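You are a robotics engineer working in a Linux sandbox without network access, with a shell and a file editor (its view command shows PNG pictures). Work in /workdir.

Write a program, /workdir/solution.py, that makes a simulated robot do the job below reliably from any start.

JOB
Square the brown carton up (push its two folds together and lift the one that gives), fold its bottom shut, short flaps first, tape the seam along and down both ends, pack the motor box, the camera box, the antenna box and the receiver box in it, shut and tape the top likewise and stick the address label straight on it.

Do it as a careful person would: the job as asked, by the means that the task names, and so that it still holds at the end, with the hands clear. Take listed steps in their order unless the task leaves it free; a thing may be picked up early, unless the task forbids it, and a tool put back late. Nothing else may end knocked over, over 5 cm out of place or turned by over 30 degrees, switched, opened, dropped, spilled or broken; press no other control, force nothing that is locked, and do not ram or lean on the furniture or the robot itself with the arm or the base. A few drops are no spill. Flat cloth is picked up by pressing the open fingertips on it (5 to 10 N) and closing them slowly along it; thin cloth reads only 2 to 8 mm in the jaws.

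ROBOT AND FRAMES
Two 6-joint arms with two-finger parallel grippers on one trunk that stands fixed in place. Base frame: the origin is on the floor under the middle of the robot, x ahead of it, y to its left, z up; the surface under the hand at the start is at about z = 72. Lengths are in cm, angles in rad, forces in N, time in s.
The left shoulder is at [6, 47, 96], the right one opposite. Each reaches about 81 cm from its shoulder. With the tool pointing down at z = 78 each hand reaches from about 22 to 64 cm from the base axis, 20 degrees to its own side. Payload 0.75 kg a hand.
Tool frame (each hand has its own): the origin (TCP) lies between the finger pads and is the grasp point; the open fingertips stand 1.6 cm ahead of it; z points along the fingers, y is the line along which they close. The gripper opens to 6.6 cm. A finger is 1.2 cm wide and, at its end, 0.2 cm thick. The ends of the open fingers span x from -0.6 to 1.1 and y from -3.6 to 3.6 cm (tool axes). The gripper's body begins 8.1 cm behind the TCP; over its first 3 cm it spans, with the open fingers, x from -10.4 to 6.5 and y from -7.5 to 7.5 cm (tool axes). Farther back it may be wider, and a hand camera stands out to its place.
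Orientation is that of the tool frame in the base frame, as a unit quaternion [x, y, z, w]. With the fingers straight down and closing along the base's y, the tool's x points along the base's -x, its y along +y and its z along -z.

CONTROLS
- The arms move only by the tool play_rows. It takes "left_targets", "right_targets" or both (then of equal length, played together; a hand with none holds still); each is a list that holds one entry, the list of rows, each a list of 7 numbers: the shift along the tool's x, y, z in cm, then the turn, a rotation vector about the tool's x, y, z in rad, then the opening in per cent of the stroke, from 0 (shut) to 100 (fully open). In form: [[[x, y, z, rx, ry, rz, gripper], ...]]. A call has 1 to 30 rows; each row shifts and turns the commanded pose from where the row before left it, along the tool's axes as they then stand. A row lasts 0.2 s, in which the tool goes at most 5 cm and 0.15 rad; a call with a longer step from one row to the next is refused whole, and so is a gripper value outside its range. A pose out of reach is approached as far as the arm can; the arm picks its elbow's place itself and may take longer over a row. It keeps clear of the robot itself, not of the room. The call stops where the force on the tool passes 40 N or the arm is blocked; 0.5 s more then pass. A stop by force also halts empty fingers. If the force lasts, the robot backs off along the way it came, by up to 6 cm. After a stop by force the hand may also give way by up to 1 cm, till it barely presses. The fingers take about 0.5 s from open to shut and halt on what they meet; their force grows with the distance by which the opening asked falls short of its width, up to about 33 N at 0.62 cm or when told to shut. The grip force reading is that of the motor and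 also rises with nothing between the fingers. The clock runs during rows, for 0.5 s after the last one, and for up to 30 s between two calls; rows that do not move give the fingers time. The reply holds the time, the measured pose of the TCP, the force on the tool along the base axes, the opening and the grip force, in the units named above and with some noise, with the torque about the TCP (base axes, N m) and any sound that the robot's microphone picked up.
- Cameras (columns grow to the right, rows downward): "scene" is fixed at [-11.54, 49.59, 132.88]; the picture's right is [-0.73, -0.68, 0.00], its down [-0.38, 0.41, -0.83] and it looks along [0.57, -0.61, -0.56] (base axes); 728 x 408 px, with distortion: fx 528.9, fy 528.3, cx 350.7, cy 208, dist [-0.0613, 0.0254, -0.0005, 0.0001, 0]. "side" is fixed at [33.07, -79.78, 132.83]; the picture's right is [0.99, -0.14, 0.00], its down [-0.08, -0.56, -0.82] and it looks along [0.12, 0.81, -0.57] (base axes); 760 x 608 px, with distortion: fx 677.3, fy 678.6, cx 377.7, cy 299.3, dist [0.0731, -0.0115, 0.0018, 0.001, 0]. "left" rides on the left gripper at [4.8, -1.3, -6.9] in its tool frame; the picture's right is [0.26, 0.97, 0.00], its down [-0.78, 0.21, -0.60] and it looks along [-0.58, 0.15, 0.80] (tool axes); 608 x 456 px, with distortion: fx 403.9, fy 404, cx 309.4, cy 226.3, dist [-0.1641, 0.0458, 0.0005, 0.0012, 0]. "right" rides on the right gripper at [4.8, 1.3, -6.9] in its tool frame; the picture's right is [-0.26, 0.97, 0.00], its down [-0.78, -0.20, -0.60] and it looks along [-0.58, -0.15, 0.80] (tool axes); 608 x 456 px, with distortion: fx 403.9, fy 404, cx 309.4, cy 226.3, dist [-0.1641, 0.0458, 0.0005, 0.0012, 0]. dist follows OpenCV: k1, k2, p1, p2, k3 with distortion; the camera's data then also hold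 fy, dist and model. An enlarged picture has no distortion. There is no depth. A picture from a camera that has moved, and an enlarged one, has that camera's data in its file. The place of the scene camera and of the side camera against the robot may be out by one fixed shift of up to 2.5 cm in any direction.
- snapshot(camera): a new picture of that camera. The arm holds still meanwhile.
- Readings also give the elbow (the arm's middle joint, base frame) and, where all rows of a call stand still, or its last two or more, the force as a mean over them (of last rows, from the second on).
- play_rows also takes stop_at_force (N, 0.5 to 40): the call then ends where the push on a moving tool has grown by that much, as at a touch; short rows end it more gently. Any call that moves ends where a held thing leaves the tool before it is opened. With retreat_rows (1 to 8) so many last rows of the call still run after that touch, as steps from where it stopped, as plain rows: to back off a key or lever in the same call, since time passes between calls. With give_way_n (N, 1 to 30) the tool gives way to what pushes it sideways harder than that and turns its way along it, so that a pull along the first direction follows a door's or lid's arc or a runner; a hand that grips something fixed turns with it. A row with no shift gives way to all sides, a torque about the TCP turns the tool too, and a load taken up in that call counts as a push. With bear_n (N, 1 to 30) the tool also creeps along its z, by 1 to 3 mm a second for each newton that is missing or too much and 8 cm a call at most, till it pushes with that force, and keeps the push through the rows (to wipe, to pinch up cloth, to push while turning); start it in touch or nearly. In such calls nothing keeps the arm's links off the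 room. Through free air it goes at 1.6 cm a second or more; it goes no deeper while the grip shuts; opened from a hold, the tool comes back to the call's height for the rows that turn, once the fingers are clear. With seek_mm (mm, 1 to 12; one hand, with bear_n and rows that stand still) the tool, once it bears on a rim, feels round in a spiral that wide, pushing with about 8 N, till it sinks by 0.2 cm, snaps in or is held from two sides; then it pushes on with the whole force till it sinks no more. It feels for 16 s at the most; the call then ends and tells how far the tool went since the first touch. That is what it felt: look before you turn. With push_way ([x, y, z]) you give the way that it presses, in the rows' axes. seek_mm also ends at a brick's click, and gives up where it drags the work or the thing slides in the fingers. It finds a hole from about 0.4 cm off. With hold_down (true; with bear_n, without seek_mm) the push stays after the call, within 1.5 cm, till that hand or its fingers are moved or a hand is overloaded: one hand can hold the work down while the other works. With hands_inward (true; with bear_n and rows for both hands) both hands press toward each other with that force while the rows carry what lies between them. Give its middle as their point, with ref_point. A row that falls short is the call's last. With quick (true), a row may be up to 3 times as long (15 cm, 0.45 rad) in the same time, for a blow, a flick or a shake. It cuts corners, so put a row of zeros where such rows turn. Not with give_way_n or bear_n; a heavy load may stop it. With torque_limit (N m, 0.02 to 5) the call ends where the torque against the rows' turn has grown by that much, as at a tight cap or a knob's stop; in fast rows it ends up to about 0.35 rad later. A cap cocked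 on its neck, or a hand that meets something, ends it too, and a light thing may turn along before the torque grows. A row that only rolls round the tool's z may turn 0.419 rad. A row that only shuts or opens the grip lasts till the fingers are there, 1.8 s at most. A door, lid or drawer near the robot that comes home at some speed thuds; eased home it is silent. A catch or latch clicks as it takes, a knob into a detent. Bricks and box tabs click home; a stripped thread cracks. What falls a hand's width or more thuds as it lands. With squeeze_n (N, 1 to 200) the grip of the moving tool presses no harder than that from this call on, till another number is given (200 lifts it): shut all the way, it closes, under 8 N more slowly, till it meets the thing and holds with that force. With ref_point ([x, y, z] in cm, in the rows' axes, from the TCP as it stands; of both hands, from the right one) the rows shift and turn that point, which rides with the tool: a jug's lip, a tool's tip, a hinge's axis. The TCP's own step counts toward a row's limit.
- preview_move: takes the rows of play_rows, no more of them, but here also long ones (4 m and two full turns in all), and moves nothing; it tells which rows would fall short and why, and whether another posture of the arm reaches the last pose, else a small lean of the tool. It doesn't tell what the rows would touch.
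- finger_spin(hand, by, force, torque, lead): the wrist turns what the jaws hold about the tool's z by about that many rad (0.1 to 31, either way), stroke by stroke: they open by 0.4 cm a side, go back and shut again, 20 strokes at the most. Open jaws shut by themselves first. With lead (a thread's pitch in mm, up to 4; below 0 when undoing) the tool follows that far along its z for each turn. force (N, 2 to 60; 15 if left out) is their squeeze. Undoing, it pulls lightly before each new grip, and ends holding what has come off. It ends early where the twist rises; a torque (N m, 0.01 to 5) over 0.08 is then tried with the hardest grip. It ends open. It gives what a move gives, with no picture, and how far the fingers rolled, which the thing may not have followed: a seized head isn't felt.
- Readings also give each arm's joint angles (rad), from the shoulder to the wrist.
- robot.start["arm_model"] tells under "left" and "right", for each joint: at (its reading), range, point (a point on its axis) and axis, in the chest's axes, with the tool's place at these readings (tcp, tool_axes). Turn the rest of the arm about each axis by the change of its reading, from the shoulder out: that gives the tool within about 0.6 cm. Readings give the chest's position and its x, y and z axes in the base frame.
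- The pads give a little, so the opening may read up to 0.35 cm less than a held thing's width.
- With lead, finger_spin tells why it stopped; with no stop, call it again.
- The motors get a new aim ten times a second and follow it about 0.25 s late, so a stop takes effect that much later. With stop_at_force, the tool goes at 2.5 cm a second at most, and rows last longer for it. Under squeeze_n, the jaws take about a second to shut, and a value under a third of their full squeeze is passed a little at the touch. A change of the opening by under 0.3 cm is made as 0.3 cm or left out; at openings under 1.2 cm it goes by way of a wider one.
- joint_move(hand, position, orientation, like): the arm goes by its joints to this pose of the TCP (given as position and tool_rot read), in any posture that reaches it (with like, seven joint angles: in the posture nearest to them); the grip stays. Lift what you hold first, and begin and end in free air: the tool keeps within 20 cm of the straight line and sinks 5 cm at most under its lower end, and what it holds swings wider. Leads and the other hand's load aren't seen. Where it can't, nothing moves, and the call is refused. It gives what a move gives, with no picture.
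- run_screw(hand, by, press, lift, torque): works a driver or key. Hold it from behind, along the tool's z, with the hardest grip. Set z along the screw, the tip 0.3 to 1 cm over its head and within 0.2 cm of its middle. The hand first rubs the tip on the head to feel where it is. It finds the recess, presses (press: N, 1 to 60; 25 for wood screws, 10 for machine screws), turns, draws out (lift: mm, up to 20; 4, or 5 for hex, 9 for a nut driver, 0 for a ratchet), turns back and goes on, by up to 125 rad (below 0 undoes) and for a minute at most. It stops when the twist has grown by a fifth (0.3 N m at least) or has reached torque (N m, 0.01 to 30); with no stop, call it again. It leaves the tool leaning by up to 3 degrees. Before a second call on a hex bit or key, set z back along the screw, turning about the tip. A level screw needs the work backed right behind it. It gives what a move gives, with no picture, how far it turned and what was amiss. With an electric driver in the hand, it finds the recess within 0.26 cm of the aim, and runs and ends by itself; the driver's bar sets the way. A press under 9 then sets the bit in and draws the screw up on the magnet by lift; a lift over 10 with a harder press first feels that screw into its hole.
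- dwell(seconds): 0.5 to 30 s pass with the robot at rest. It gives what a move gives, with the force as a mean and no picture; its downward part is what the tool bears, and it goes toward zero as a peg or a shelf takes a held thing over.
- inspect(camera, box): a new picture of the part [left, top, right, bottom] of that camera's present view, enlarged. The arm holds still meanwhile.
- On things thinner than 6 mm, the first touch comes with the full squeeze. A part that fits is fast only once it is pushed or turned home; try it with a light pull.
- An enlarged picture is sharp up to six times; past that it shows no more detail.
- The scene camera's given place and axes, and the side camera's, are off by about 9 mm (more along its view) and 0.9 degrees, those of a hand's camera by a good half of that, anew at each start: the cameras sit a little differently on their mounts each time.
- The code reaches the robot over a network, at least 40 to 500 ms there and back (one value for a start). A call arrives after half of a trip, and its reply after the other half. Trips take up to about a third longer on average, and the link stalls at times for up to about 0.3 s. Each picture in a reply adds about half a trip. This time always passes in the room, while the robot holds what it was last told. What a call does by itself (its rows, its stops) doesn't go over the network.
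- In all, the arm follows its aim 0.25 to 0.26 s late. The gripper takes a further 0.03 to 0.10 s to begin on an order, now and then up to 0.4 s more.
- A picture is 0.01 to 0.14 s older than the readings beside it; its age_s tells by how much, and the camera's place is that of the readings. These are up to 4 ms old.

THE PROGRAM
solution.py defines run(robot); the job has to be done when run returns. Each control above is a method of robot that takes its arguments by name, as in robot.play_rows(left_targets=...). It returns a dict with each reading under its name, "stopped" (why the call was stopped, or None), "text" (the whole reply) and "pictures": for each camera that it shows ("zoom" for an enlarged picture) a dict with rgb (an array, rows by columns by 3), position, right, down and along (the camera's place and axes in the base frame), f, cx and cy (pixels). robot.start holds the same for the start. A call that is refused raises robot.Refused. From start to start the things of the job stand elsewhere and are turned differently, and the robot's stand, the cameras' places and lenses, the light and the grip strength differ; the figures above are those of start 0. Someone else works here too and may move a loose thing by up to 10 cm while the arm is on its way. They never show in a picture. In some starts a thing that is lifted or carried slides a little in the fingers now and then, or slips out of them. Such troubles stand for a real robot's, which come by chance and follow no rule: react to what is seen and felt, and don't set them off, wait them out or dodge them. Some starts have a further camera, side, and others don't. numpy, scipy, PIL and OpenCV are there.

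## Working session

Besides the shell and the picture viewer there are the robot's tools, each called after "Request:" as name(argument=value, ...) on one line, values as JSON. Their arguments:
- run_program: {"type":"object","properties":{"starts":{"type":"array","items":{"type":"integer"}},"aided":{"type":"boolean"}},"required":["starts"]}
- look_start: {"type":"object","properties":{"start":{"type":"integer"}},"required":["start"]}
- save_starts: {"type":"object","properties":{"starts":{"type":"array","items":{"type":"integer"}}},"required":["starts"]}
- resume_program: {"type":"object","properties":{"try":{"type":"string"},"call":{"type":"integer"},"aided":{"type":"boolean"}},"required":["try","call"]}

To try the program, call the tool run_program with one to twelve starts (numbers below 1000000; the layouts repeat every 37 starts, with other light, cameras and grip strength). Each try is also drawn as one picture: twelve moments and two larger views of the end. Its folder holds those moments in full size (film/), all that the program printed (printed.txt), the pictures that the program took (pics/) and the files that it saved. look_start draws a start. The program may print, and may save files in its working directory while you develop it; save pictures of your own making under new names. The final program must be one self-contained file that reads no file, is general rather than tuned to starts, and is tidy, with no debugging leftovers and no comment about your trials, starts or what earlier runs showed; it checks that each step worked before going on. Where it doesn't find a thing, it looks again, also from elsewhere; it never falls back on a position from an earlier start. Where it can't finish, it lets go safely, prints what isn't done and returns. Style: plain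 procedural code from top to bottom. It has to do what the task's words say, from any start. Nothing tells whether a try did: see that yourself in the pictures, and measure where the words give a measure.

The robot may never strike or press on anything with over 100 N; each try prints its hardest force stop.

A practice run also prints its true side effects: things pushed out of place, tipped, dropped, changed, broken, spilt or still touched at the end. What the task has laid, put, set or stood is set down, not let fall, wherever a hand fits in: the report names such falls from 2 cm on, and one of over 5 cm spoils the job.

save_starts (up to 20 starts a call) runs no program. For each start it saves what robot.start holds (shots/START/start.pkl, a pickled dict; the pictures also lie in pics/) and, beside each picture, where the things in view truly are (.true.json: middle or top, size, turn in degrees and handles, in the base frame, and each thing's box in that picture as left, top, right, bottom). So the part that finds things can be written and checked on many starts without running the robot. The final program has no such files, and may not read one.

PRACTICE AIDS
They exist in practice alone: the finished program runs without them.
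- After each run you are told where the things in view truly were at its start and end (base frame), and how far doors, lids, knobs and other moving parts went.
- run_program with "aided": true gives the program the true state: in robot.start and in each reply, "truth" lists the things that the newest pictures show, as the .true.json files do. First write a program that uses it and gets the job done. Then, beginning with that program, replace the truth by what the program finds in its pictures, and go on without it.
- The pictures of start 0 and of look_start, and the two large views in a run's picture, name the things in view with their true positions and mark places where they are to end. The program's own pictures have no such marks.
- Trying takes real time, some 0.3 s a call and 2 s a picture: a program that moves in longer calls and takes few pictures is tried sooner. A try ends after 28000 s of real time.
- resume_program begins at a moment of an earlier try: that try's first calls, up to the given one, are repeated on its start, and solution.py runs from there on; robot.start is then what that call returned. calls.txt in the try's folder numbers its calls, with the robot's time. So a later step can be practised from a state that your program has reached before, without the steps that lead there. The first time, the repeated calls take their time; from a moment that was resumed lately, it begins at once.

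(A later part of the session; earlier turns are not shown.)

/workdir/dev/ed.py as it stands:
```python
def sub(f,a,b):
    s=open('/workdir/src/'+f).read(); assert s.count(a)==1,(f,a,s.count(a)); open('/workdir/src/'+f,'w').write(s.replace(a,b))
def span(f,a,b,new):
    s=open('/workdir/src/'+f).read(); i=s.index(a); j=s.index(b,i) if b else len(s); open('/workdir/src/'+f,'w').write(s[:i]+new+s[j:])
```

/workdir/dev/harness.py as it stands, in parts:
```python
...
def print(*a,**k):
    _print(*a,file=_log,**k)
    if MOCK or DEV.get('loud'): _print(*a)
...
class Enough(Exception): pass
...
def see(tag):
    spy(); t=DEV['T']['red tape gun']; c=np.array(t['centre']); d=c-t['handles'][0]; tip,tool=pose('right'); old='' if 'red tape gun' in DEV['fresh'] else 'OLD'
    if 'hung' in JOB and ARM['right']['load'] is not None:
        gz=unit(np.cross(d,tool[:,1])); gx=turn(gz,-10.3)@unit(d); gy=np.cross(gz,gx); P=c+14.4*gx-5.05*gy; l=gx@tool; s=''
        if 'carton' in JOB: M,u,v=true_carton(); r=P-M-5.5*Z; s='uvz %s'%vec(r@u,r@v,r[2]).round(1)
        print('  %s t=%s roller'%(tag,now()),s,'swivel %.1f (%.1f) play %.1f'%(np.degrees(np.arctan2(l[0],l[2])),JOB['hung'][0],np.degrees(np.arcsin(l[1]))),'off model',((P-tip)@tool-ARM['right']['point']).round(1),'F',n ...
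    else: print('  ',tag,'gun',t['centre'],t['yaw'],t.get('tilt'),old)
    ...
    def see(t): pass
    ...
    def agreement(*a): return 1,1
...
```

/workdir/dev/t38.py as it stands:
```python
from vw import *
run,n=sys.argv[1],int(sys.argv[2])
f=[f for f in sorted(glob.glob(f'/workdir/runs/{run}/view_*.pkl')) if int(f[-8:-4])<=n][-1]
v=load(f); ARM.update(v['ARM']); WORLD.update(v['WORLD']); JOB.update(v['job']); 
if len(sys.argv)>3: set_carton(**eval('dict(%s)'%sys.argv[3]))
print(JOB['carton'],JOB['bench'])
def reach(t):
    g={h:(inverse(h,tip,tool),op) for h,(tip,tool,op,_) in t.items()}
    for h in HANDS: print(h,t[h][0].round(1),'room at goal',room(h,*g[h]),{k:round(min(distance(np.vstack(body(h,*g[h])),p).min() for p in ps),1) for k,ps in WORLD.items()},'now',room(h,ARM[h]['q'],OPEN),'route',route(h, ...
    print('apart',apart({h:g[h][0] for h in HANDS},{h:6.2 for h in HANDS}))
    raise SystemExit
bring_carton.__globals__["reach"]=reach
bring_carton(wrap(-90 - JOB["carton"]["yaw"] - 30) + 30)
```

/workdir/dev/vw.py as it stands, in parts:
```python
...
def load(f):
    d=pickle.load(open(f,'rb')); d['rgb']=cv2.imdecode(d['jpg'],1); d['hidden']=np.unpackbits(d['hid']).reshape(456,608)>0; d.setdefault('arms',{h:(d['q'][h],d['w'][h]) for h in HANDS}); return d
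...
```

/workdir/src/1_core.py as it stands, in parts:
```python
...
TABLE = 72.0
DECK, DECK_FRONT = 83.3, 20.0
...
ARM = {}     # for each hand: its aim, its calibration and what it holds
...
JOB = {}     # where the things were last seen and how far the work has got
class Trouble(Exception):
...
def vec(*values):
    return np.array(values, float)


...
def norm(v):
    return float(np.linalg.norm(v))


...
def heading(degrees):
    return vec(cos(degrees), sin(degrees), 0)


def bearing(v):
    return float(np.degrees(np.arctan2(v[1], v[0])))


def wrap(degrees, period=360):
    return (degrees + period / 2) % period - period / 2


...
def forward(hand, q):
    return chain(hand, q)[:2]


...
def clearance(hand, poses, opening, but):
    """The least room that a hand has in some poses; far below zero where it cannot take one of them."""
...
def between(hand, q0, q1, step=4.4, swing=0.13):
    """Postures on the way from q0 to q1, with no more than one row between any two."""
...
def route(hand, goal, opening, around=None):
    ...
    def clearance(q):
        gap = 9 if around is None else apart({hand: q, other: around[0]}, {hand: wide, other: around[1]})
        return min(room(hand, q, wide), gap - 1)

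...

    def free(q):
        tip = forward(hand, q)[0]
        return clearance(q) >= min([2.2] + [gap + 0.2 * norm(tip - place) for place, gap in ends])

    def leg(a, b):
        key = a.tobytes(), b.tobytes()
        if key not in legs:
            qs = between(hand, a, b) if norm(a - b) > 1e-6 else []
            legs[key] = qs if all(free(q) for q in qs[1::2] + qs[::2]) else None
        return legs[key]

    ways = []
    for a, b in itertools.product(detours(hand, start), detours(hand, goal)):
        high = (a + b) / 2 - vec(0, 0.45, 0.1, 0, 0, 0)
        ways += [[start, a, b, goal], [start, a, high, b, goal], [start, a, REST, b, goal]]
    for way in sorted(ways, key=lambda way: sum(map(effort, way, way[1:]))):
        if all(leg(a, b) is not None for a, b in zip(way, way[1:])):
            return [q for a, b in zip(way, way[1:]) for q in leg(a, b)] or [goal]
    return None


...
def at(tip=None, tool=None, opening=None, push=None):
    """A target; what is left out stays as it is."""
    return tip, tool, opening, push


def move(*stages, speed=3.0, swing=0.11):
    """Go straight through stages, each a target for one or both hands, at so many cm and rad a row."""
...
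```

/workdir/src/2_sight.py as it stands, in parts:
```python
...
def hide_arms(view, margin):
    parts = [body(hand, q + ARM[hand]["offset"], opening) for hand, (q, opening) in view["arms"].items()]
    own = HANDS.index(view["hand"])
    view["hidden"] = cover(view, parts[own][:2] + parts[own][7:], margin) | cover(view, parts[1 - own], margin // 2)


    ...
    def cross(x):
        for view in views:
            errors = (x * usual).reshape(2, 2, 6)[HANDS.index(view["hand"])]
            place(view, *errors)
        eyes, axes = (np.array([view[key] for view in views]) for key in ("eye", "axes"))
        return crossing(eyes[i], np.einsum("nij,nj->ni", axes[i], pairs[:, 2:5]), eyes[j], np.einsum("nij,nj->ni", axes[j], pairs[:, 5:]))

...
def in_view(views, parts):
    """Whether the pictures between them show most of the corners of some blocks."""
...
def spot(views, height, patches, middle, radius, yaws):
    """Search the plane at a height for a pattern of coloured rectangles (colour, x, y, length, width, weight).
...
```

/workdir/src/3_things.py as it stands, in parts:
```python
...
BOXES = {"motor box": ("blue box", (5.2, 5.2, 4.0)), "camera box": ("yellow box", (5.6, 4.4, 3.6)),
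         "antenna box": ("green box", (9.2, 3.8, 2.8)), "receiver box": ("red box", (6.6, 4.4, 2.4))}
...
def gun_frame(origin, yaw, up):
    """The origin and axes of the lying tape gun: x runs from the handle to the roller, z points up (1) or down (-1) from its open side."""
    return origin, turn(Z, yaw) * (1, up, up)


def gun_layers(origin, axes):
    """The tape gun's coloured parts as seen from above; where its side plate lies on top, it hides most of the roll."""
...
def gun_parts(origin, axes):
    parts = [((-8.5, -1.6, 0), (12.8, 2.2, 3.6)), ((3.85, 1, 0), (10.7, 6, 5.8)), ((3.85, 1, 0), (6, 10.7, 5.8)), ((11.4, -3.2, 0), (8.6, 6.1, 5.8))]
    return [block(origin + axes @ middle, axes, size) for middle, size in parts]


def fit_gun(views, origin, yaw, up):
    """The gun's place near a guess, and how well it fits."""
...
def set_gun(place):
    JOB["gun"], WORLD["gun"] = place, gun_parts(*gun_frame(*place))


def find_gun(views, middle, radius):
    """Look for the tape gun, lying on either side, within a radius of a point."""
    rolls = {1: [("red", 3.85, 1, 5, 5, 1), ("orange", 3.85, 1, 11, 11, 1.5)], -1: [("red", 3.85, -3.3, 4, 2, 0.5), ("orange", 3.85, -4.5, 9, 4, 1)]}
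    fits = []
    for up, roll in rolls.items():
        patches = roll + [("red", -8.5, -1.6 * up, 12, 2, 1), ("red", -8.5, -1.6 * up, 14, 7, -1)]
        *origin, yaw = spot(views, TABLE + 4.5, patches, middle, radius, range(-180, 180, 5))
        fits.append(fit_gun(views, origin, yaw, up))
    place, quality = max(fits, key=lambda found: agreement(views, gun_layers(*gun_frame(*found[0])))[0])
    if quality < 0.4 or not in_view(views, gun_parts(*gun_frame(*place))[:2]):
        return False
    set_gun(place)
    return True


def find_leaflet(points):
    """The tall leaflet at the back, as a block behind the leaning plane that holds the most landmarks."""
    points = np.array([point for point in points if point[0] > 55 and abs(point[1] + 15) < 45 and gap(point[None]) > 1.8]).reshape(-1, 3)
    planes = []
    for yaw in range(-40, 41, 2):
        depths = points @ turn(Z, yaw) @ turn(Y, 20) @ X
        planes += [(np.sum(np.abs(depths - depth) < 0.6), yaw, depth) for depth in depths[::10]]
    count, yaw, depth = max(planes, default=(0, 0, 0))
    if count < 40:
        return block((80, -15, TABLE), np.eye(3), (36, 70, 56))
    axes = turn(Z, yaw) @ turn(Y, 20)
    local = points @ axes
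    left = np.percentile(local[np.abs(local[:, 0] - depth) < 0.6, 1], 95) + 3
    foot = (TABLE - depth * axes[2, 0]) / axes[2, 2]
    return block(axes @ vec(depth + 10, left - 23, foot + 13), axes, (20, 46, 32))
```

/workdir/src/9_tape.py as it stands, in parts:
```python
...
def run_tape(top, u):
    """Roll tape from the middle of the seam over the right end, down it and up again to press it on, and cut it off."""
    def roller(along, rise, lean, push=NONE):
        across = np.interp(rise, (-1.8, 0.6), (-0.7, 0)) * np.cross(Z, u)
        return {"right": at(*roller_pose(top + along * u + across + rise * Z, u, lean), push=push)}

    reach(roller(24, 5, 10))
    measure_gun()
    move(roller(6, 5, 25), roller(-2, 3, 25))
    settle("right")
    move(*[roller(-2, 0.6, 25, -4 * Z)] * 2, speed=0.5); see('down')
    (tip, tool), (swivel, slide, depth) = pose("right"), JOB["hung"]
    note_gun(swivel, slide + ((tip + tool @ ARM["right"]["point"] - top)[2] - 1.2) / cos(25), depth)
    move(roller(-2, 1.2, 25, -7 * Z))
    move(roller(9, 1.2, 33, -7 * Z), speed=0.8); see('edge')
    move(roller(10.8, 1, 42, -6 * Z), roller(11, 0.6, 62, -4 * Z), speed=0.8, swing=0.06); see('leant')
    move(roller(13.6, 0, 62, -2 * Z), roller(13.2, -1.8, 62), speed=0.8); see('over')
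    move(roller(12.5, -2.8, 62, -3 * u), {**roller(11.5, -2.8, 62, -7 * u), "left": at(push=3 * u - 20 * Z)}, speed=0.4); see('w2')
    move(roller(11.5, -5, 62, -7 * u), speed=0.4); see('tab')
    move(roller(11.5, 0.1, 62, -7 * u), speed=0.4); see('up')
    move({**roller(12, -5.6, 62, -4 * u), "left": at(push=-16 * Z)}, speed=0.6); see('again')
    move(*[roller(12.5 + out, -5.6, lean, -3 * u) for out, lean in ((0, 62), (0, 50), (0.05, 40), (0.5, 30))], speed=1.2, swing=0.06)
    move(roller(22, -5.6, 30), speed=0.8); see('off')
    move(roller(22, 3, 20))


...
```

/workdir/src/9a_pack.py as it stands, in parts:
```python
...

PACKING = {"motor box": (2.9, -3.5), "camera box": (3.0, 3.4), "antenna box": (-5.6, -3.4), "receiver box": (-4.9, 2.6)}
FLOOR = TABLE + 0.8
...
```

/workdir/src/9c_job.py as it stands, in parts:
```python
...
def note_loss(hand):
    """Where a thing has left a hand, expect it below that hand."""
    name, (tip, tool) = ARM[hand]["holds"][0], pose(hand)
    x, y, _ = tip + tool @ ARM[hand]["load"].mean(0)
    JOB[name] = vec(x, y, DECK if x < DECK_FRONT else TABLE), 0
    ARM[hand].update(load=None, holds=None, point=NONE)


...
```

```bash
cd /workdir; python3 - <<'P'
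import sys; sys.path.insert(0,'dev')
from ed import *
sub('1_core.py','''    def free(q):
        tip = forward(hand, q)[0]
        return clearance(q) >= min([2.2] + [gap + 0.2 * norm(tip - place) for place, gap in ends])

    def leg(a, b):
        key = a.tobytes(), b.tobytes()
        if key not in legs:
            qs = between(hand, a, b) if norm(a - b) > 1e-6 else []
            legs[key] = qs if all(free(q) for q in qs[1::2] + qs[::2]) else None
        return legs[key]
''','''    def free(q, margin):
        tip = forward(hand, q)[0]
        return clearance(q) >= min([margin] + [gap + 0.2 * norm(tip - place) for place, gap in ends])

    def leg(a, b, margin):
        key = a.tobytes(), b.tobytes(), margin
        if key not in legs:
            qs = between(hand, a, b) if norm(a - b) > 1e-6 else []
            legs[key] = qs if all(free(q, margin) for q in qs[1::2] + qs[::2]) else None
        return legs[key]
''')
sub('1_core.py','''    for way in sorted(ways, key=lambda way: sum(map(effort, way, way[1:]))):
        if all(leg(a, b) is not None for a, b in zip(way, way[1:])):
            return [q for a, b in zip(way, way[1:]) for q in leg(a, b)] or [goal]
''','''    for margin, way in itertools.product((2.2, 1.2), sorted(ways, key=lambda way: sum(map(effort, way, way[1:])))):
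        if all(leg(a, b, margin) is not None for a, b in zip(way, way[1:])):
            return [q for a, b in zip(way, way[1:]) for q in leg(a, b, margin)] or [goal]
''')
P
cd dev; ./ex t38.py 136_start22 597 | tail -3 | sed 's/{.*}//';  ./ex t38.py 136_start19 507 | tail -3| sed 's/{.*}//'
cat > t32.py <<'P'
from vw import *
for r in sorted(glob.glob('/workdir/runs/1[23][4567]*')):
    f=r+'/ck_fold_flaps2.pkl'
    if not os.path.exists(f): continue
    c=pickle.load(open(f,'rb')); n=c['n']; fs=[f for f in sorted(glob.glob(r+'/view_*.pkl')) if int(f[-8:-4])>n]
    if len(fs)<4: continue
    d=pickle.load(open(fs[1],'rb')); T=d['truth']; t=T['brown carton']; u=heading(-90+wrap(t['yaw']+90,180)); v=np.cross(Z,u); k=d['job']['carton']
    M=min((np.array(t['centre'])+s*7.65*v for s in(1,-1)),key=lambda p:norm(p[:2]-(k['x'],k['y'])))
    T2=pickle.load(open(fs[-1] if len(fs)<8 else fs[5],'rb'))['truth']
    print(r[-11:],*['%s %.1f,%.1f,%.0f%s'%(b[:3],(T[b]['centre']-M)@u,(T[b]['centre']-M)@v,wrap(T[b]['yaw']-bearing(u),90),'' if T[b]['centre'][2]-BOXES[b][1][2]/2<73 else '^') for b in BOXES],[T2['brown carton %s top flap'%s]['now'] for s in('left','right')])
P
./ex t32.py
```

```text
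left [46.   2.  85.2] room at goal 1.7769533367715145  now 14.758474112651257 route True
right [ 28.1 -21.2  85.2] room at goal 1.776953336771518  now 14.390436843418344 route True
apart 9
left [47.4  1.3 85.2] room at goal 1.7821052354988307  now 15.504629048467173 route True
right [ 31.1 -22.8  85.2] room at goal 1.7821052354988112  now 15.513645914776877 route True
apart 9
124_start17 mot 1.5,-4.2,-6 cam 1.9,3.0,-2 ant -6.0,-3.7,-2 rec -5.3,2.5,-1 [97.1, 84.4]
124_start23 mot 1.8,-3.7,-5 cam 2.7,3.7,-2 ant -6.3,-3.4,-5 rec -5.1,3.0,-1 [93.5, 84.2]
124_start27 mot 1.8,-3.5,-6 cam 1.8,3.7,-1 ant -5.8,-2.9,-2 rec -4.9,3.3,0 [96.1, 83.7]
124_start28 mot 1.7,-4.5,-5 cam 2.4,2.8,-2 ant -5.9,-4.1,-5 rec -5.1,2.5,-1 [95.1, 83.5]
127_start10 mot 2.4,-3.6,-1 cam 2.9,3.8,0 ant -5.5,-3.2,0 rec -4.8,2.8,1 [94.1, 83.9]
127_start12 mot 1.8,-3.8,-2 cam 2.2,3.5,-2 ant -5.9,-3.7,-3 rec -5.2,3.0,-2 [95.6, 83.7]
127_start14 mot 2.1,-4.1,-2 cam 1.8,3.1,-2 ant -5.6,-3.8,-1 rec -4.8,2.5,1 [96.6, 83.8]
127_start15 mot 2.8,-3.5,-2 cam 2.5,3.8,-1 ant -5.1,-3.7,0 rec -4.8,2.7,-3 [94.5, 83.6]
127_start16 mot 2.0,-3.5,-1 cam 2.5,3.8,-6 ant -5.5,-3.0,-2 rec -5.0,3.0,-1 [94.9, 83.6]
127_start21 mot 2.0,-3.2,0 cam 2.1,4.3,0 ant -6.3,-3.0,-2 rec -5.5,3.1,0 [94.5, 84.2]
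/135_start0 mot 2.1,-4.2,-4 cam 2.2,3.3,-1 ant -5.9,-3.7,0 rec -5.2,2.5,-1 [95.9, 84.8]
135_start15 mot 2.1,-3.6,1^ cam 2.1,3.6,-3 ant -5.7,-3.1,0 rec -4.9,3.1,0 [67.5, 79.3]
135_start23 mot 1.6,-4.2,-7 cam 2.2,3.2,-1 ant -6.1,-3.8,-6 rec -4.9,2.8,-1 [96.3, 85.4]
135_start24 mot 2.4,-3.9,-4 cam 2.6,3.4,-3 ant -5.7,-3.7,-6 rec -4.6,2.6,-1 [93.3, 84.4]
/135_start6 mot 2.0,-3.9,-3 cam 1.9,3.5,-2 ant -6.1,-3.7,-2 rec -5.6,2.6,0 [96.2, 83.9]
/135_start8 mot 1.5,-4.4,-7 cam 2.4,3.0,-3 ant -6.2,-4.2,-4 rec -5.4,2.5,-1 [92.9, 83.1]
136_start11 mot 2.3,-4.0,-4 cam 2.8,3.3,-2 ant -6.2,-3.7,-1 rec -4.5,2.6,1 [94.5, 83.7]
136_start13 mot 2.4,-3.9,-2 cam 3.3,3.5,0 ant -5.7,-3.9,-3 rec -5.4,2.7,-2 [79.3, 86.3]
136_start15 mot 3.0,-3.9,1 cam 2.7,3.4,-4 ant -5.7,-3.6,-2 rec -4.7,2.6,1 [95.9, 83.3]
136_start18 mot 2.5,-3.6,1 cam 2.2,3.6,-2 ant -5.6,-3.6,0 rec -5.3,2.9,-1 [96.8, 83.6]
136_start19 mot 2.7,-4.0,-1 cam 2.6,3.7,-4 ant -6.3,-4.0,-4 rec -5.7,2.9,-3 [79.5, 84.4]
136_start22 mot 2.2,-4.2,-6 cam 3.6,3.2,-2 ant -5.6,-3.6,-3 rec -5.1,2.7,-2 [79.7, 83.9]
/136_start3 mot 2.9,-3.9,2 cam 3.0,3.5,-1 ant -6.2,-4.3,-4 rec -5.2,2.3,-1 [77.9, 85.4]
136_start33 mot 2.3,-3.8,-2 cam 2.9,3.5,-3 ant -5.9,-3.0,-1 rec -4.8,2.9,1 [78.2, 84.7]
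```

```bash
cd /workdir/dev; cat > t39.py <<'P'
from vw import *
for run in sys.argv[1:]:
    r='/workdir/runs/'+run; n0=pickle.load(open(r+'/ck_pack_box2.pkl','rb'))['n']; n1=pickle.load(open(r+'/ck_fold_flaps2.pkl','rb'))['n']; last=None; print(run,n1)
    for f in sorted(glob.glob(r+'/view_*.pkl')):
        n=int(f[-8:-4])
        if not n1-12<n<n1+32: continue
        d=pickle.load(open(f,'rb')); T=d['truth']; t=T['brown carton']; u=heading(-90+wrap(t['yaw']+90,180)); v=np.cross(Z,u); k=d['job']['carton']
        if d['hand']=='left' or 'brown carton' not in d['fresh']: continue
        M=min((np.array(t['centre'])+s*7.65*v for s in(1,-1)),key=lambda p:norm(p[:2]-(k['x'],k['y'])))
        print(n,*['%s %.1f,%.1f,%.1f,%.0f t%s'%(b[:3],(T[b]['centre']-M)@u,(T[b]['centre']-M)@v,T[b]['centre'][2]+BOXES[b][1][2]/2,wrap(T[b]['yaw']-bearing(u),90),T[b].get('tilt')) for b in BOXES if T[b]['at']>d['t']-1],
         *['%s u%.1f %s'%(s,(T['brown carton %s top flap'%s]['centre']-M)@u,T['brown carton %s top flap'%s]['now']) for s in('left','right')])
P
./ex t39.py 136_start33 136_start22 136_start15 136_start19
```

```text
136_start33 522
521 mot 2.3,-3.8,76.6,-2 t6 cam 2.9,3.5,76.3,-3 t7 ant -5.9,-3.0,75.5,-1 t0 rec -4.8,2.9,75.1,1 t0 left u10.5 5.7 right u-11.5 0.0
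526 mot 2.3,-3.8,76.6,-2 t6 cam 2.9,3.5,76.3,-3 t7 ant -5.9,-3.0,75.5,-1 t0 rec -4.8,2.9,75.1,1 t0 left u10.5 5.7 right u-11.5 0.0
538 mot 2.3,-3.7,76.6,-2 t6 cam 3.0,3.5,76.3,-4 t7 ant -5.9,-2.9,75.5,-1 t0 rec -4.6,2.9,75.1,0 t0 left u7.3 78.4 right u-7.5 84.9
548 mot 2.3,-3.8,76.6,-2 t6 cam 3.0,3.6,76.3,-4 t7 ant -5.9,-3.0,75.5,-2 t0 rec -4.7,2.9,75.1,0 t0 left u7.3 78.2 right u-7.5 84.7
136_start22 458
457 mot 2.2,-4.2,76.6,-6 t6 cam 3.6,3.2,76.3,-2 t0 ant -5.6,-3.6,75.6,-3 t0 rec -5.1,2.7,75.2,-2 t0 left u11.1 0.0 right u-11.3 0.2
462 mot 2.2,-4.2,76.6,-6 t6 cam 3.6,3.2,76.3,-2 t0 ant -5.6,-3.6,75.6,-3 t0 rec -5.1,2.7,75.2,-2 t0 left u11.1 0.0 right u-11.3 0.2
472 mot 2.1,-4.2,76.6,-6 t5 cam 3.7,3.2,76.3,-2 t0 ant -5.6,-3.6,75.5,-3 t0 rec -5.0,2.8,75.1,-2 t0 left u7.3 79.9 right u-7.5 84.2
482 mot 2.2,-4.2,76.6,-5 t5 cam 3.7,3.3,76.3,-2 t0 ant -5.6,-3.7,75.5,-3 t0 rec -5.1,2.7,75.1,-2 t0 left u7.2 79.7 right u-7.6 83.9
136_start15 449
448 mot 3.0,-3.9,76.7,1 t7 cam 2.7,3.4,76.3,-4 t6 ant -5.7,-3.6,75.5,-2 t0 rec -4.7,2.6,75.1,1 t0 left u11.1 0.2 right u-11.3 0.0
453 mot 3.0,-3.9,76.7,1 t7 cam 2.7,3.4,76.3,-4 t6 ant -5.7,-3.6,75.5,-2 t0 rec -4.7,2.6,75.1,1 t0 left u11.1 0.2 right u-11.3 0.0
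462 mot 2.9,-3.9,76.7,1 t7 cam 2.6,3.4,76.3,-4 t6 ant -5.7,-3.7,75.5,-2 t0 rec -4.7,2.6,75.1,1 t0 left u7.3 95.9 right u-7.5 83.3
471 mot 3.0,-3.8,76.7,1 t7 cam 2.7,3.5,76.3,-4 t6 ant -5.6,-3.7,75.5,-2 t0 rec -4.7,2.6,75.1,0 t0 left u7.3 95.9 right u-7.5 83.3
479 mot 3.0,-3.8,76.7,1 t7 cam 2.6,3.4,76.2,-4 t6 ant -5.8,-3.7,75.5,-2 t0 rec -4.7,2.6,75.1,1 t0 left u7.3 95.8 right u-7.5 86.9
136_start19 442
441 mot 2.7,-4.0,76.7,-1 t7 cam 2.6,3.7,76.3,-4 t6 ant -6.3,-4.0,75.5,-4 t0 rec -5.7,2.9,75.1,-3 t0 left u10.9 0.0 right u-11.5 -0.6
446 mot 2.7,-4.0,76.7,-1 t7 cam 2.6,3.7,76.3,-4 t6 ant -6.3,-4.0,75.5,-4 t0 rec -5.7,2.9,75.1,-3 t0 left u10.9 0.0 right u-11.5 -0.6
457 mot 2.6,-4.0,76.6,-1 t6 cam 2.6,3.7,76.3,-4 t6 ant -6.2,-4.0,75.5,-4 t0 rec -5.7,2.9,75.1,-4 t0 left u7.2 79.8 right u-7.6 84.7
466 mot 2.7,-3.9,76.6,-1 t6 cam 2.6,3.8,76.3,-3 t6 ant -6.1,-4.1,75.5,-5 t0 rec -5.6,2.9,75.1,-4 t0 left u7.2 79.5 right u-7.6 84.4
```

```bash
cd /workdir; python3 - <<'P'
import sys; sys.path.insert(0,'dev')
from ed import *
span('9a_pack.py','PACKING = ','FLOOR','''PACKING = {"motor box": (2.4, -3.5), "camera box": (1.8, 3.4), "antenna box": (-5.7, -3.4), "receiver box": (-5.3, 2.6)}
''')
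span('9_tape.py','    move(roller(13.6, 0, 62','    move(*[roller(12.5 + out','''    move(roller(14.3, 0, 62, -2 * Z), roller(14, -1.8, 62), speed=0.8); see('over')
    move(roller(12.5, -2.8, 62, -3 * u), {**roller(11.5, -2.8, 62, -7 * u), "left": at(push=3 * u - 20 * Z)}, speed=0.4); see('w2')
    move(roller(11.5, -5, 62, -7 * u), speed=0.4); see('tab')
    move(roller(11.5, 1, 62, -7 * u), speed=0.4); see('up')
    move(roller(13.8, 0.6, 62), {**roller(13.6, -2.5, 62), "left": at(push=-16 * Z)}, roller(12, -5.6, 62, -4 * u), speed=0.7); see('again')
''')
span('3_things.py','def find_gun(','def find_leaflet','''def find_gun(views, middle, radius):
    """Look for the tape gun within a radius of a point; once it has slipped from the hand, it may lie any way and on either side."""
    rolls = {1: [("red", 3.85, 1, 5, 5, 1), ("orange", 3.85, 1, 11, 11, 1.5)], -1: [("red", 3.85, -3.3, 4, 2, 0.5), ("orange", 3.85, -4.5, 9, 4, 1)]}
    sides, widest = ((1, -1), 180) if "gun slipped" in JOB else ((1,), 60)
    fits = []
    for up in sides:
        patches = rolls[up] + [("red", -8.5, -1.6 * up, 12, 2, 1), ("red", -8.5, -1.6 * up, 14, 7, -1)]
        *origin, yaw = spot(views, TABLE + 4.5, patches, middle, radius, range(-widest, widest, 5))
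        fits.append(fit_gun(views, origin, yaw, up))
    place, quality = max(fits, key=lambda found: agreement(views, gun_layers(*gun_frame(*found[0])))[0])
    if quality < 0.4 or not in_view(views, gun_parts(*gun_frame(*place))[:2]):
        return False
    set_gun(place)
    return True


''')
sub('9c_job.py','''    JOB[name] = vec(x, y, DECK if x < DECK_FRONT else TABLE), 0
''','''    JOB[name], JOB[name + " slipped"] = (vec(x, y, DECK if x < DECK_FRONT else TABLE), 0), True
''')
P
grep -n "def locate" -A16 src/4_find.py | head -20; cd dev; cat > t40.py <<'P'
from vw import *
E=[]
for run in sorted(glob.glob('/workdir/runs/13[56]_*')):
    if not os.path.exists(run+'/ck_park_box1.pkl'): continue
    c=pickle.load(open(run+'/ck_park_box1.pkl','rb')); ARM.update(c['ARM']); V=[load(f) for f in sorted(glob.glob(run+'/view_*.pkl')) if int(f[-8:-4])<=c['n']]
    for v in V: place(v,ARM[v['hand']]['offset'],ARM[v['hand']]['mount']); hide_arms(v,14)
    t=c['T']['red tape gun']; ok=find_gun(V,vec(50,-55,TABLE),22); pl=JOB['gun']
    print(run[-11:],len(V),ok,(pl[0]-t['centre'])[:2].round(1),'%.0f'%(pl[1]-t['yaw']),'q %.2f'%fit_gun(V,*pl)[1],t['yaw'])
P
./ex t40.py
```

```text
35:def locate(name, find, hands, point, far, line=None):
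36-    """Look at a point with some hands' cameras till `find` makes out the thing, each time from elsewhere and farther off."""
37-    used, views = [], []
38-    for more in (0, 6, 14, 20):
39-        postures = {hand: ARM[hand]["q"] if hand in hands or busy(hand) else REST for hand in HANDS}
40-        ready = []
41-        for hand in hands:
42-            q, eye = viewpoint(hand, point, far + more, postures[OTHER[hand]], used, line)
43-            if q is not None:
44-                postures[hand], ready, used = q, ready + [hand], used + [eye]
45-        travel({hand: (q, OPEN) for hand, q in postures.items() if not busy(hand)})
46-        views = [view for view in views if view["hand"] not in ready] + [picture(hand) for hand in ready]
47-        if views and find(views, 12 + more):
48-            return views
49-    raise Trouble(f"the {name} is not to be seen")
50-
51-
/135_start0 16 True [0.3 0.7] 1 q 0.84 -6.0
135_start11 16 True [-0.  0.] 0 q 0.77 10.0
135_start13 16 True [-0.4 -0.3] -0 q 0.79 15.0
135_start15 16 True [0.3 0.2] 0 q 0.82 -14.0
135_start20 16 True [-0.   0.4] 1 q 0.71 -16.0
135_start23 16 True [ 0.5 -0.1] 0 q 0.71 29.0
135_start24 16 True [0.5 0.5] 1 q 0.73 -9.0
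/135_start3 16 True [-0.9 -0.7] -1 q 0.67 19.0
135_start31 16 True [-1.   0.1] 0 q 0.74 -14.0
135_start33 16 True [-0.9 -0.4] -0 q 0.74 -14.0
/135_start6 16 True [ 0.1 -0.1] 1 q 0.76 6.0
/135_start8 16 True [-1.  -0.6] -1 q 0.75 -5.0
136_start11 16 True [-0.1  0. ] 0 q 0.77 10.0
136_start13 16 True [-0.4 -0.2] -0 q 0.79 15.0
136_start15 16 True [0.4 0.2] -0 q 0.83 -14.0
136_start18 16 True [ 0.  -0.2] -1 q 0.81 5.0
136_start19 16 True [ 0.6 -0.3] -0 q 0.79 6.0
136_start20 16 True [-0.   0.4] 1 q 0.73 -16.0
136_start22 16 True [-0.1 -0.4] -0 q 0.83 -19.0
136_start27 16 True [0.7 0.1] 0 q 0.77 26.0
/136_start3 16 True [-0.9 -0.6] -1 q 0.68 19.0
136_start30 16 True [-0.3 -0.4] 0 q 0.69 -1.0
136_start31 16 True [-0.7  0. ] 1 q 0.74 -14.0
136_start33 16 True [-1.  -0.4] -0 q 0.73 -14.0
```

```bash
cd /workdir; dev/r
```

```text
17:29:33
```

Request:
run_program(starts=[31,18,27,22,57,67,25,26,29,32,34,35], aided=true)

```text
start 31: the program ran to its end; ended at 1575 s after 779 calls; force stops 0; side effects: none; picture: runs/137_start31/film.png
truly, at the start (base frame, cm): brown carton middle [41.9, -12.6, 72.2], turned -102.0 degrees; motor box middle [29.5, 21.0, 74.0], turned -163.0 degrees; brown carton inside top [37.5, -11.6, 79.8], turned -102.0 degrees; camera box middle [29.7, 10.4, 73.8], turned -130.0 degrees; antenna box middle [60.0, 3.0, 73.4], turned 52.0 degrees; receiver box middle [42.7, 7.4, 73.2], turned 85.0 degrees; address label middle [53.5, 18.1, 79.5], turned -91.0 degrees; brown carton left bottom flap middle [34.4, -7.3, 72.8], turned to 0.0 degrees (shut 90.0, open 0.0); brown carton front bottom flap middle [33.2, -10.7, 72.2], turned to 0.0 degrees (shut 90.0, open 0.0); brown carton left wall middle [42.7, -9.1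, 72.8], turned to 2.0 degrees (shut 90.0, open 0.0); brown carton back bottom flap middle [30.0, -25.3, 73.1], turned to 0.0 degrees (shut 90.0, open 0.0); brown carton back wall middle [38.7, -27.2, 73.1], turned to 178.0 degrees (shut 90.0, open 0.0); brown carton right bottom flap middle [29.6, -28.8, 72.4], turned to -0.0 degrees (shut 90.0, open 0.0); brown carton left top flap middle [50.9, -11.0, 72.8], turned to 0.0 degrees (shut 90.0, open 0.0); brown carton right wall middle [37.9, -30.7, 72.4], turned to 2.0 degrees (shut 90.0, open 0.0); brown carton front top flap middle [50.6, -14.5, 72.2], turned to 0.0 degrees (shut 90.0, open 0.0)
truly, at the end (base frame, cm): brown carton middle [45.7, -13.2, 77.2], turned -89.0 degrees; motor box middle [42.1, -11.8, 74.5], turned -1.0 degrees; brown carton inside top [38.0, -13.3, 72.8], turned -89.0 degrees; camera box middle [34.8, -12.7, 74.3], turned 90.0 degrees; antenna box middle [42.1, -19.2, 74.1], turned -90.0 degrees; receiver box middle [35.7, -18.9, 73.9], turned 90.0 degrees; address label middle [34.0, -13.5, 82.5], turned -178.0 degrees; brown carton right top flap middle [38.1, -20.8, 81.9], turned to 90.0 degrees (shut 90.0, open 0.0); brown carton right wall middle [38.2, -24.6, 77.2], turned to 89.1 degrees (shut 90.0, open 0.0); red tape gun middle [43.0, -47.3, 74.9], turned -15.0 degrees; brown carton back top flap middle [34.1, -13.6, 82.3], turned to 90.3 degrees (shut 90.0, open 0.0); brown carton front top flap middle [41.9, -13.2, 82.3], turned to 90.3 degrees (shut 90.0, open 0.0); brown carton back wall middle [30.3, -13.6, 77.2], turned to 90.9 degrees (shut 90.0, open 0.0); brown carton left top flap middle [37.9, -6.0, 81.7], turned to 92.9 degrees (shut 90.0, open 0.0); label feeder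 middle [57.3, 18.1, 75.7], turned -91.0 degrees; brown carton back bottom flap middle [34.1, -13.6, 72.2], turned to 90.0 degrees (shut 90.0, open 0.0)
truly, parts that move: brown carton left bottom flap turns from 90 (shut) to 0 (open) degrees: 0 at the start, 0 to 172 on the way, 89.7 at the end; brown carton front bottom flap turns from 90 (shut) to 0 (open) degrees: 0 at the start, 0 to 90.8 on the way, 90 at the end; brown carton left wall turns from 90 (shut) to 0 (open) degrees: 2 at the start, 2 to 135 on the way, 89.1 at the end; brown carton back bottom flap turns from 90 (shut) to 0 (open) degrees: 0 at the start, 0 to 90.8 on the way, 90 at the end; brown carton back wall turns from 90 (shut) to 0 (open) degrees: 178 at the start, 45 to 178 on the way, 90.9 at the end; brown carton right bottom flap turns from 90 (shut) to 0 (open) degrees: -0 at the start, -0 to 172 on the way, 89.9 at the end; brown carton left top flap turns from 90 (shut) to 0 (open) degrees: 0 at the start, 0 to 172 on the way, 92.9 at the end; brown carton right wall turns from 90 (shut) to 0 (open) degrees: 2 at the start, 2 to 135 on the way, 89.1 at the end
END travel1 t 1575.1 calls 779 real 1645 
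 tape_half4@651 locate: the tape is not to be seen 
 slow@749

start 18: the program ran to its end; ended at 1521 s after 707 calls; force stops 0; side effects: none; picture: runs/137_start18/film.png
truly, at the start (base frame, cm): brown carton middle [41.5, -1.5, 72.2], turned -90.0 degrees; motor box middle [36.5, 33.3, 74.0], turned 87.0 degrees; brown carton inside top [37.0, -1.5, 79.8], turned -90.0 degrees; camera box middle [29.5, 20.0, 73.8], turned -96.0 degrees; antenna box middle [44.6, 27.9, 73.4], turned 112.0 degrees; receiver box middle [38.5, 18.8, 73.2], turned -4.0 degrees; address label middle [51.8, 27.0, 79.5], turned -90.0 degrees; brown carton left bottom flap middle [33.0, 2.0, 72.8], turned to 0.0 degrees (shut 90.0, open 0.0); label feeder middle [55.6, 27.0, 75.7], turned -90.0 degrees; brown carton front bottom flap middle [32.6, -1.5, 72.2], turned to 0.0 degrees (shut 90.0, open 0.0); brown carton left wall middle [41.5, 2.0, 72.8], turned to 2.0 degrees (shut 90.0, open 0.0); brown carton back bottom flap middle [32.6, -16.5, 73.1], turned to 0.0 degrees (shut 90.0, open 0.0); brown carton back wall middle [41.5, -16.5, 73.1], turned to 178.0 degrees (shut 90.0, open 0.0); brown carton left top flap middle [50.0, 2.0, 72.8], turned to 0.0 degrees (shut 90.0, open 0.0); brown carton front top flap middle [50.4, -1.5, 72.2], turned to 0.0 degrees (shut 90.0, open 0.0); brown carton back top flap middle [50.4, -16.5, 73.1], turned to 0.0 degrees (shut 90.0, open 0.0)
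truly, at the end (base frame, cm): brown carton middle [46.2, -7.3, 77.2], turned -88.0 degrees; motor box middle [42.2, -6.0, 74.5], turned -91.0 degrees; brown carton inside top [38.6, -7.6, 72.8], turned -88.0 degrees; camera box middle [35.1, -6.8, 74.3], turned 91.0 degrees; antenna box middle [42.5, -13.3, 74.1], turned 89.0 degrees; receiver box middle [36.4, -13.0, 73.9], turned 90.0 degrees; address label middle [35.2, -7.6, 82.5], turned 180.0 degrees; red tape gun middle [45.4, -42.1, 74.9], turned 4.0 degrees; brown carton right wall middle [38.9, -18.9, 77.2], turned to 89.2 degrees (shut 90.0, open 0.0); label feeder middle [55.6, 27.0, 75.7], turned -90.0 degrees; brown carton back top flap middle [34.7, -7.9, 82.3], turned to 90.4 degrees (shut 90.0, open 0.0); brown carton front top flap middle [42.4, -7.5, 82.3], turned to 90.4 degrees (shut 90.0, open 0.0); power lead middle [35.0, -64.2, 72.3]; power lead middle [41.8, -64.2, 72.3]; power lead middle [28.2, -64.2, 72.3]; brown carton back wall middle [30.9, -8.0, 77.2], turned to 90.8 degrees (shut 90.0, open 0.0)
truly, parts that move: brown carton left bottom flap turns from 90 (shut) to 0 (open) degrees: 0 at the start, 0 to 172 on the way, 89.7 at the end; brown carton front bottom flap turns from 90 (shut) to 0 (open) degrees: 0 at the start, 0 to 90.6 on the way, 90 at the end; brown carton left wall turns from 90 (shut) to 0 (open) degrees: 2 at the start, 2 to 135 on the way, 89.2 at the end; brown carton back bottom flap turns from 90 (shut) to 0 (open) degrees: 0 at the start, 0 to 90.6 on the way, 90 at the end; brown carton back wall turns from 90 (shut) to 0 (open) degrees: 178 at the start, 45 to 178 on the way, 90.8 at the end; brown carton left top flap turns from 90 (shut) to 0 (open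) degrees: 0 at the start, 0 to 172 on the way, 96.5 at the end; brown carton front top flap turns from 90 (shut) to 0 (open) degrees: 0 at the start, -67.2 to 90.7 on the way, 90.4 at the end; brown carton back top flap turns from 90 (shut) to 0 (open) degrees: 0 at the start, -67 to 90.6 on the way, 90.4 at the end
END travel1 t 1520.9 calls 707 real 1374 
 slow@681

start 27: the program ran to its end; ended at 986 s after 517 calls; force stops 0; side effects: none; picture: runs/137_start27/film.png
truly, at the start (base frame, cm): brown carton middle [37.9, -20.5, 72.2], turned -66.0 degrees; motor box middle [30.3, 16.6, 74.0], turned 118.0 degrees; brown carton inside top [33.8, -22.3, 79.8], turned -66.0 degrees; camera box middle [36.7, 7.0, 73.8], turned 93.0 degrees; antenna box middle [34.5, -1.2, 73.4], turned -14.0 degrees; receiver box middle [47.8, 0.4, 73.2], turned -59.0 degrees; address label middle [46.1, 12.3, 79.5], turned -80.0 degrees; brown carton left wall middle [36.5, -17.2, 72.8], turned to 2.0 degrees (shut 90.0, open 0.0); brown carton back wall middle [44.0, -34.1, 73.1], turned to 178.0 degrees (shut 90.0, open 0.0); brown carton front bottom flap middle [29.8, -24.1, 72.2], turned to 0.0 degrees (shut 90.0, open 0.0); brown carton left bottom flap middle [28.7, -20.7, 72.8], turned to 0.0 degrees (shut 90.0, open 0.0); brown carton back bottom flap middle [35.9, -37.8, 73.1], turned to 0.0 degrees (shut 90.0, open 0.0); brown carton front top flap middle [46.0, -16.8, 72.2], turned to 0.0 degrees (shut 90.0, open 0.0); brown carton left top flap middle [44.2, -13.8, 72.8], turned to 0.0 degrees (shut 90.0, open 0.0); brown carton back top flap middle [52.1, -30.5, 73.1], turned to 0.0 degrees (shut 90.0, open 0.0); brown carton right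 wall middle [45.5, -37.3, 72.4], turned to 2.0 degrees (shut 90.0, open 0.0)
truly, at the end (base frame, cm): brown carton middle [29.0, -16.8, 77.2], turned 88.0 degrees; motor box middle [32.5, -19.2, 74.6], turned 87.0 degrees; brown carton inside top [36.7, -17.1, 72.8], turned 88.0 degrees; camera box middle [40.1, -18.6, 74.4], turned 87.0 degrees; antenna box middle [33.4, -11.1, 74.1], turned -94.0 degrees; receiver box middle [39.8, -11.9, 73.9], turned -91.0 degrees; address label middle [46.1, 12.3, 79.5], turned -80.0 degrees; brown carton right top flap middle [37.1, -5.6, 85.7], turned to -0.0 degrees (shut 90.0, open 0.0); brown carton left top flap middle [36.3, -28.0, 85.7], turned to 0.0 degrees (shut 90.0, open 0.0); brown carton right wall middle [37.1, -5.6, 77.2], turned to 88.0 degrees (shut 90.0, open 0.0); brown carton left wall middle [36.3, -28.0, 77.2], turned to 88.0 degrees (shut 90.0, open 0.0); brown carton back top flap middle [46.5, -16.9, 85.5], turned to -33.3 degrees (shut 90.0, open 0.0); brown carton front top flap middle [27.2, -16.7, 85.7], turned to -28.7 degrees (shut 90.0, open 0.0); brown carton right bottom flap middle [37.1, -9.5, 72.6], turned to 90.0 degrees (shut 90.0, open 0.0); brown carton back wall middle [44.4, -16.8, 77.2], turned to 92.0 degrees (shut 90.0, open 0.0); brown carton left bottom flap middle [36.4, -24.2, 72.6], turned to 90.0 degrees (shut 90.0, open 0.0)
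truly, parts that move: brown carton left wall turns from 90 (shut) to 0 (open) degrees: 2 at the start, 2 to 135 on the way, 88 at the end; brown carton back wall turns from 90 (shut) to 0 (open) degrees: 178 at the start, 45 to 178 on the way, 92 at the end; brown carton front bottom flap turns from 90 (shut) to 0 (open) degrees: 0 at the start, 0 to 90.5 on the way, 90.3 at the end; brown carton left bottom flap turns from 90 (shut) to 0 (open) degrees: 0 at the start, 0 to 172 on the way, 90 at the end; brown carton back bottom flap turns from 90 (shut) to 0 (open) degrees: 0 at the start, 0 to 90.6 on the way, 90.3 at the end; brown carton front top flap turns from 90 (shut) to 0 (open) degrees: 0 at the start, -60.1 to 4.3 on the way, -28.7 at the end; brown carton left top flap turns from 90 (shut) to 0 (open) degrees: 0 at the start, 0 to 0 on the way, 0 at the end; brown carton back top flap turns from 90 (shut) to 0 (open) degrees: 0 at the start, -68.9 to 2.2 on the way, -33.3 at the end
END fold_flaps2 t 986.3 calls 517 real 900 
 park_box2@44 take_box: the camera box is no longer where it was 
 fold_flaps2@474 fold_short_flaps>move: a straight move leaves the arm's reach 
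 fold_flaps2@487 fold_short_flaps>move: a straight move leaves the arm's reach 
 fold_flaps2@500 fold_short_flaps>move: a straight move leaves the arm's reach 
 fold_flaps2@513 fold_short_flaps>move: a straight move leaves the arm's reach

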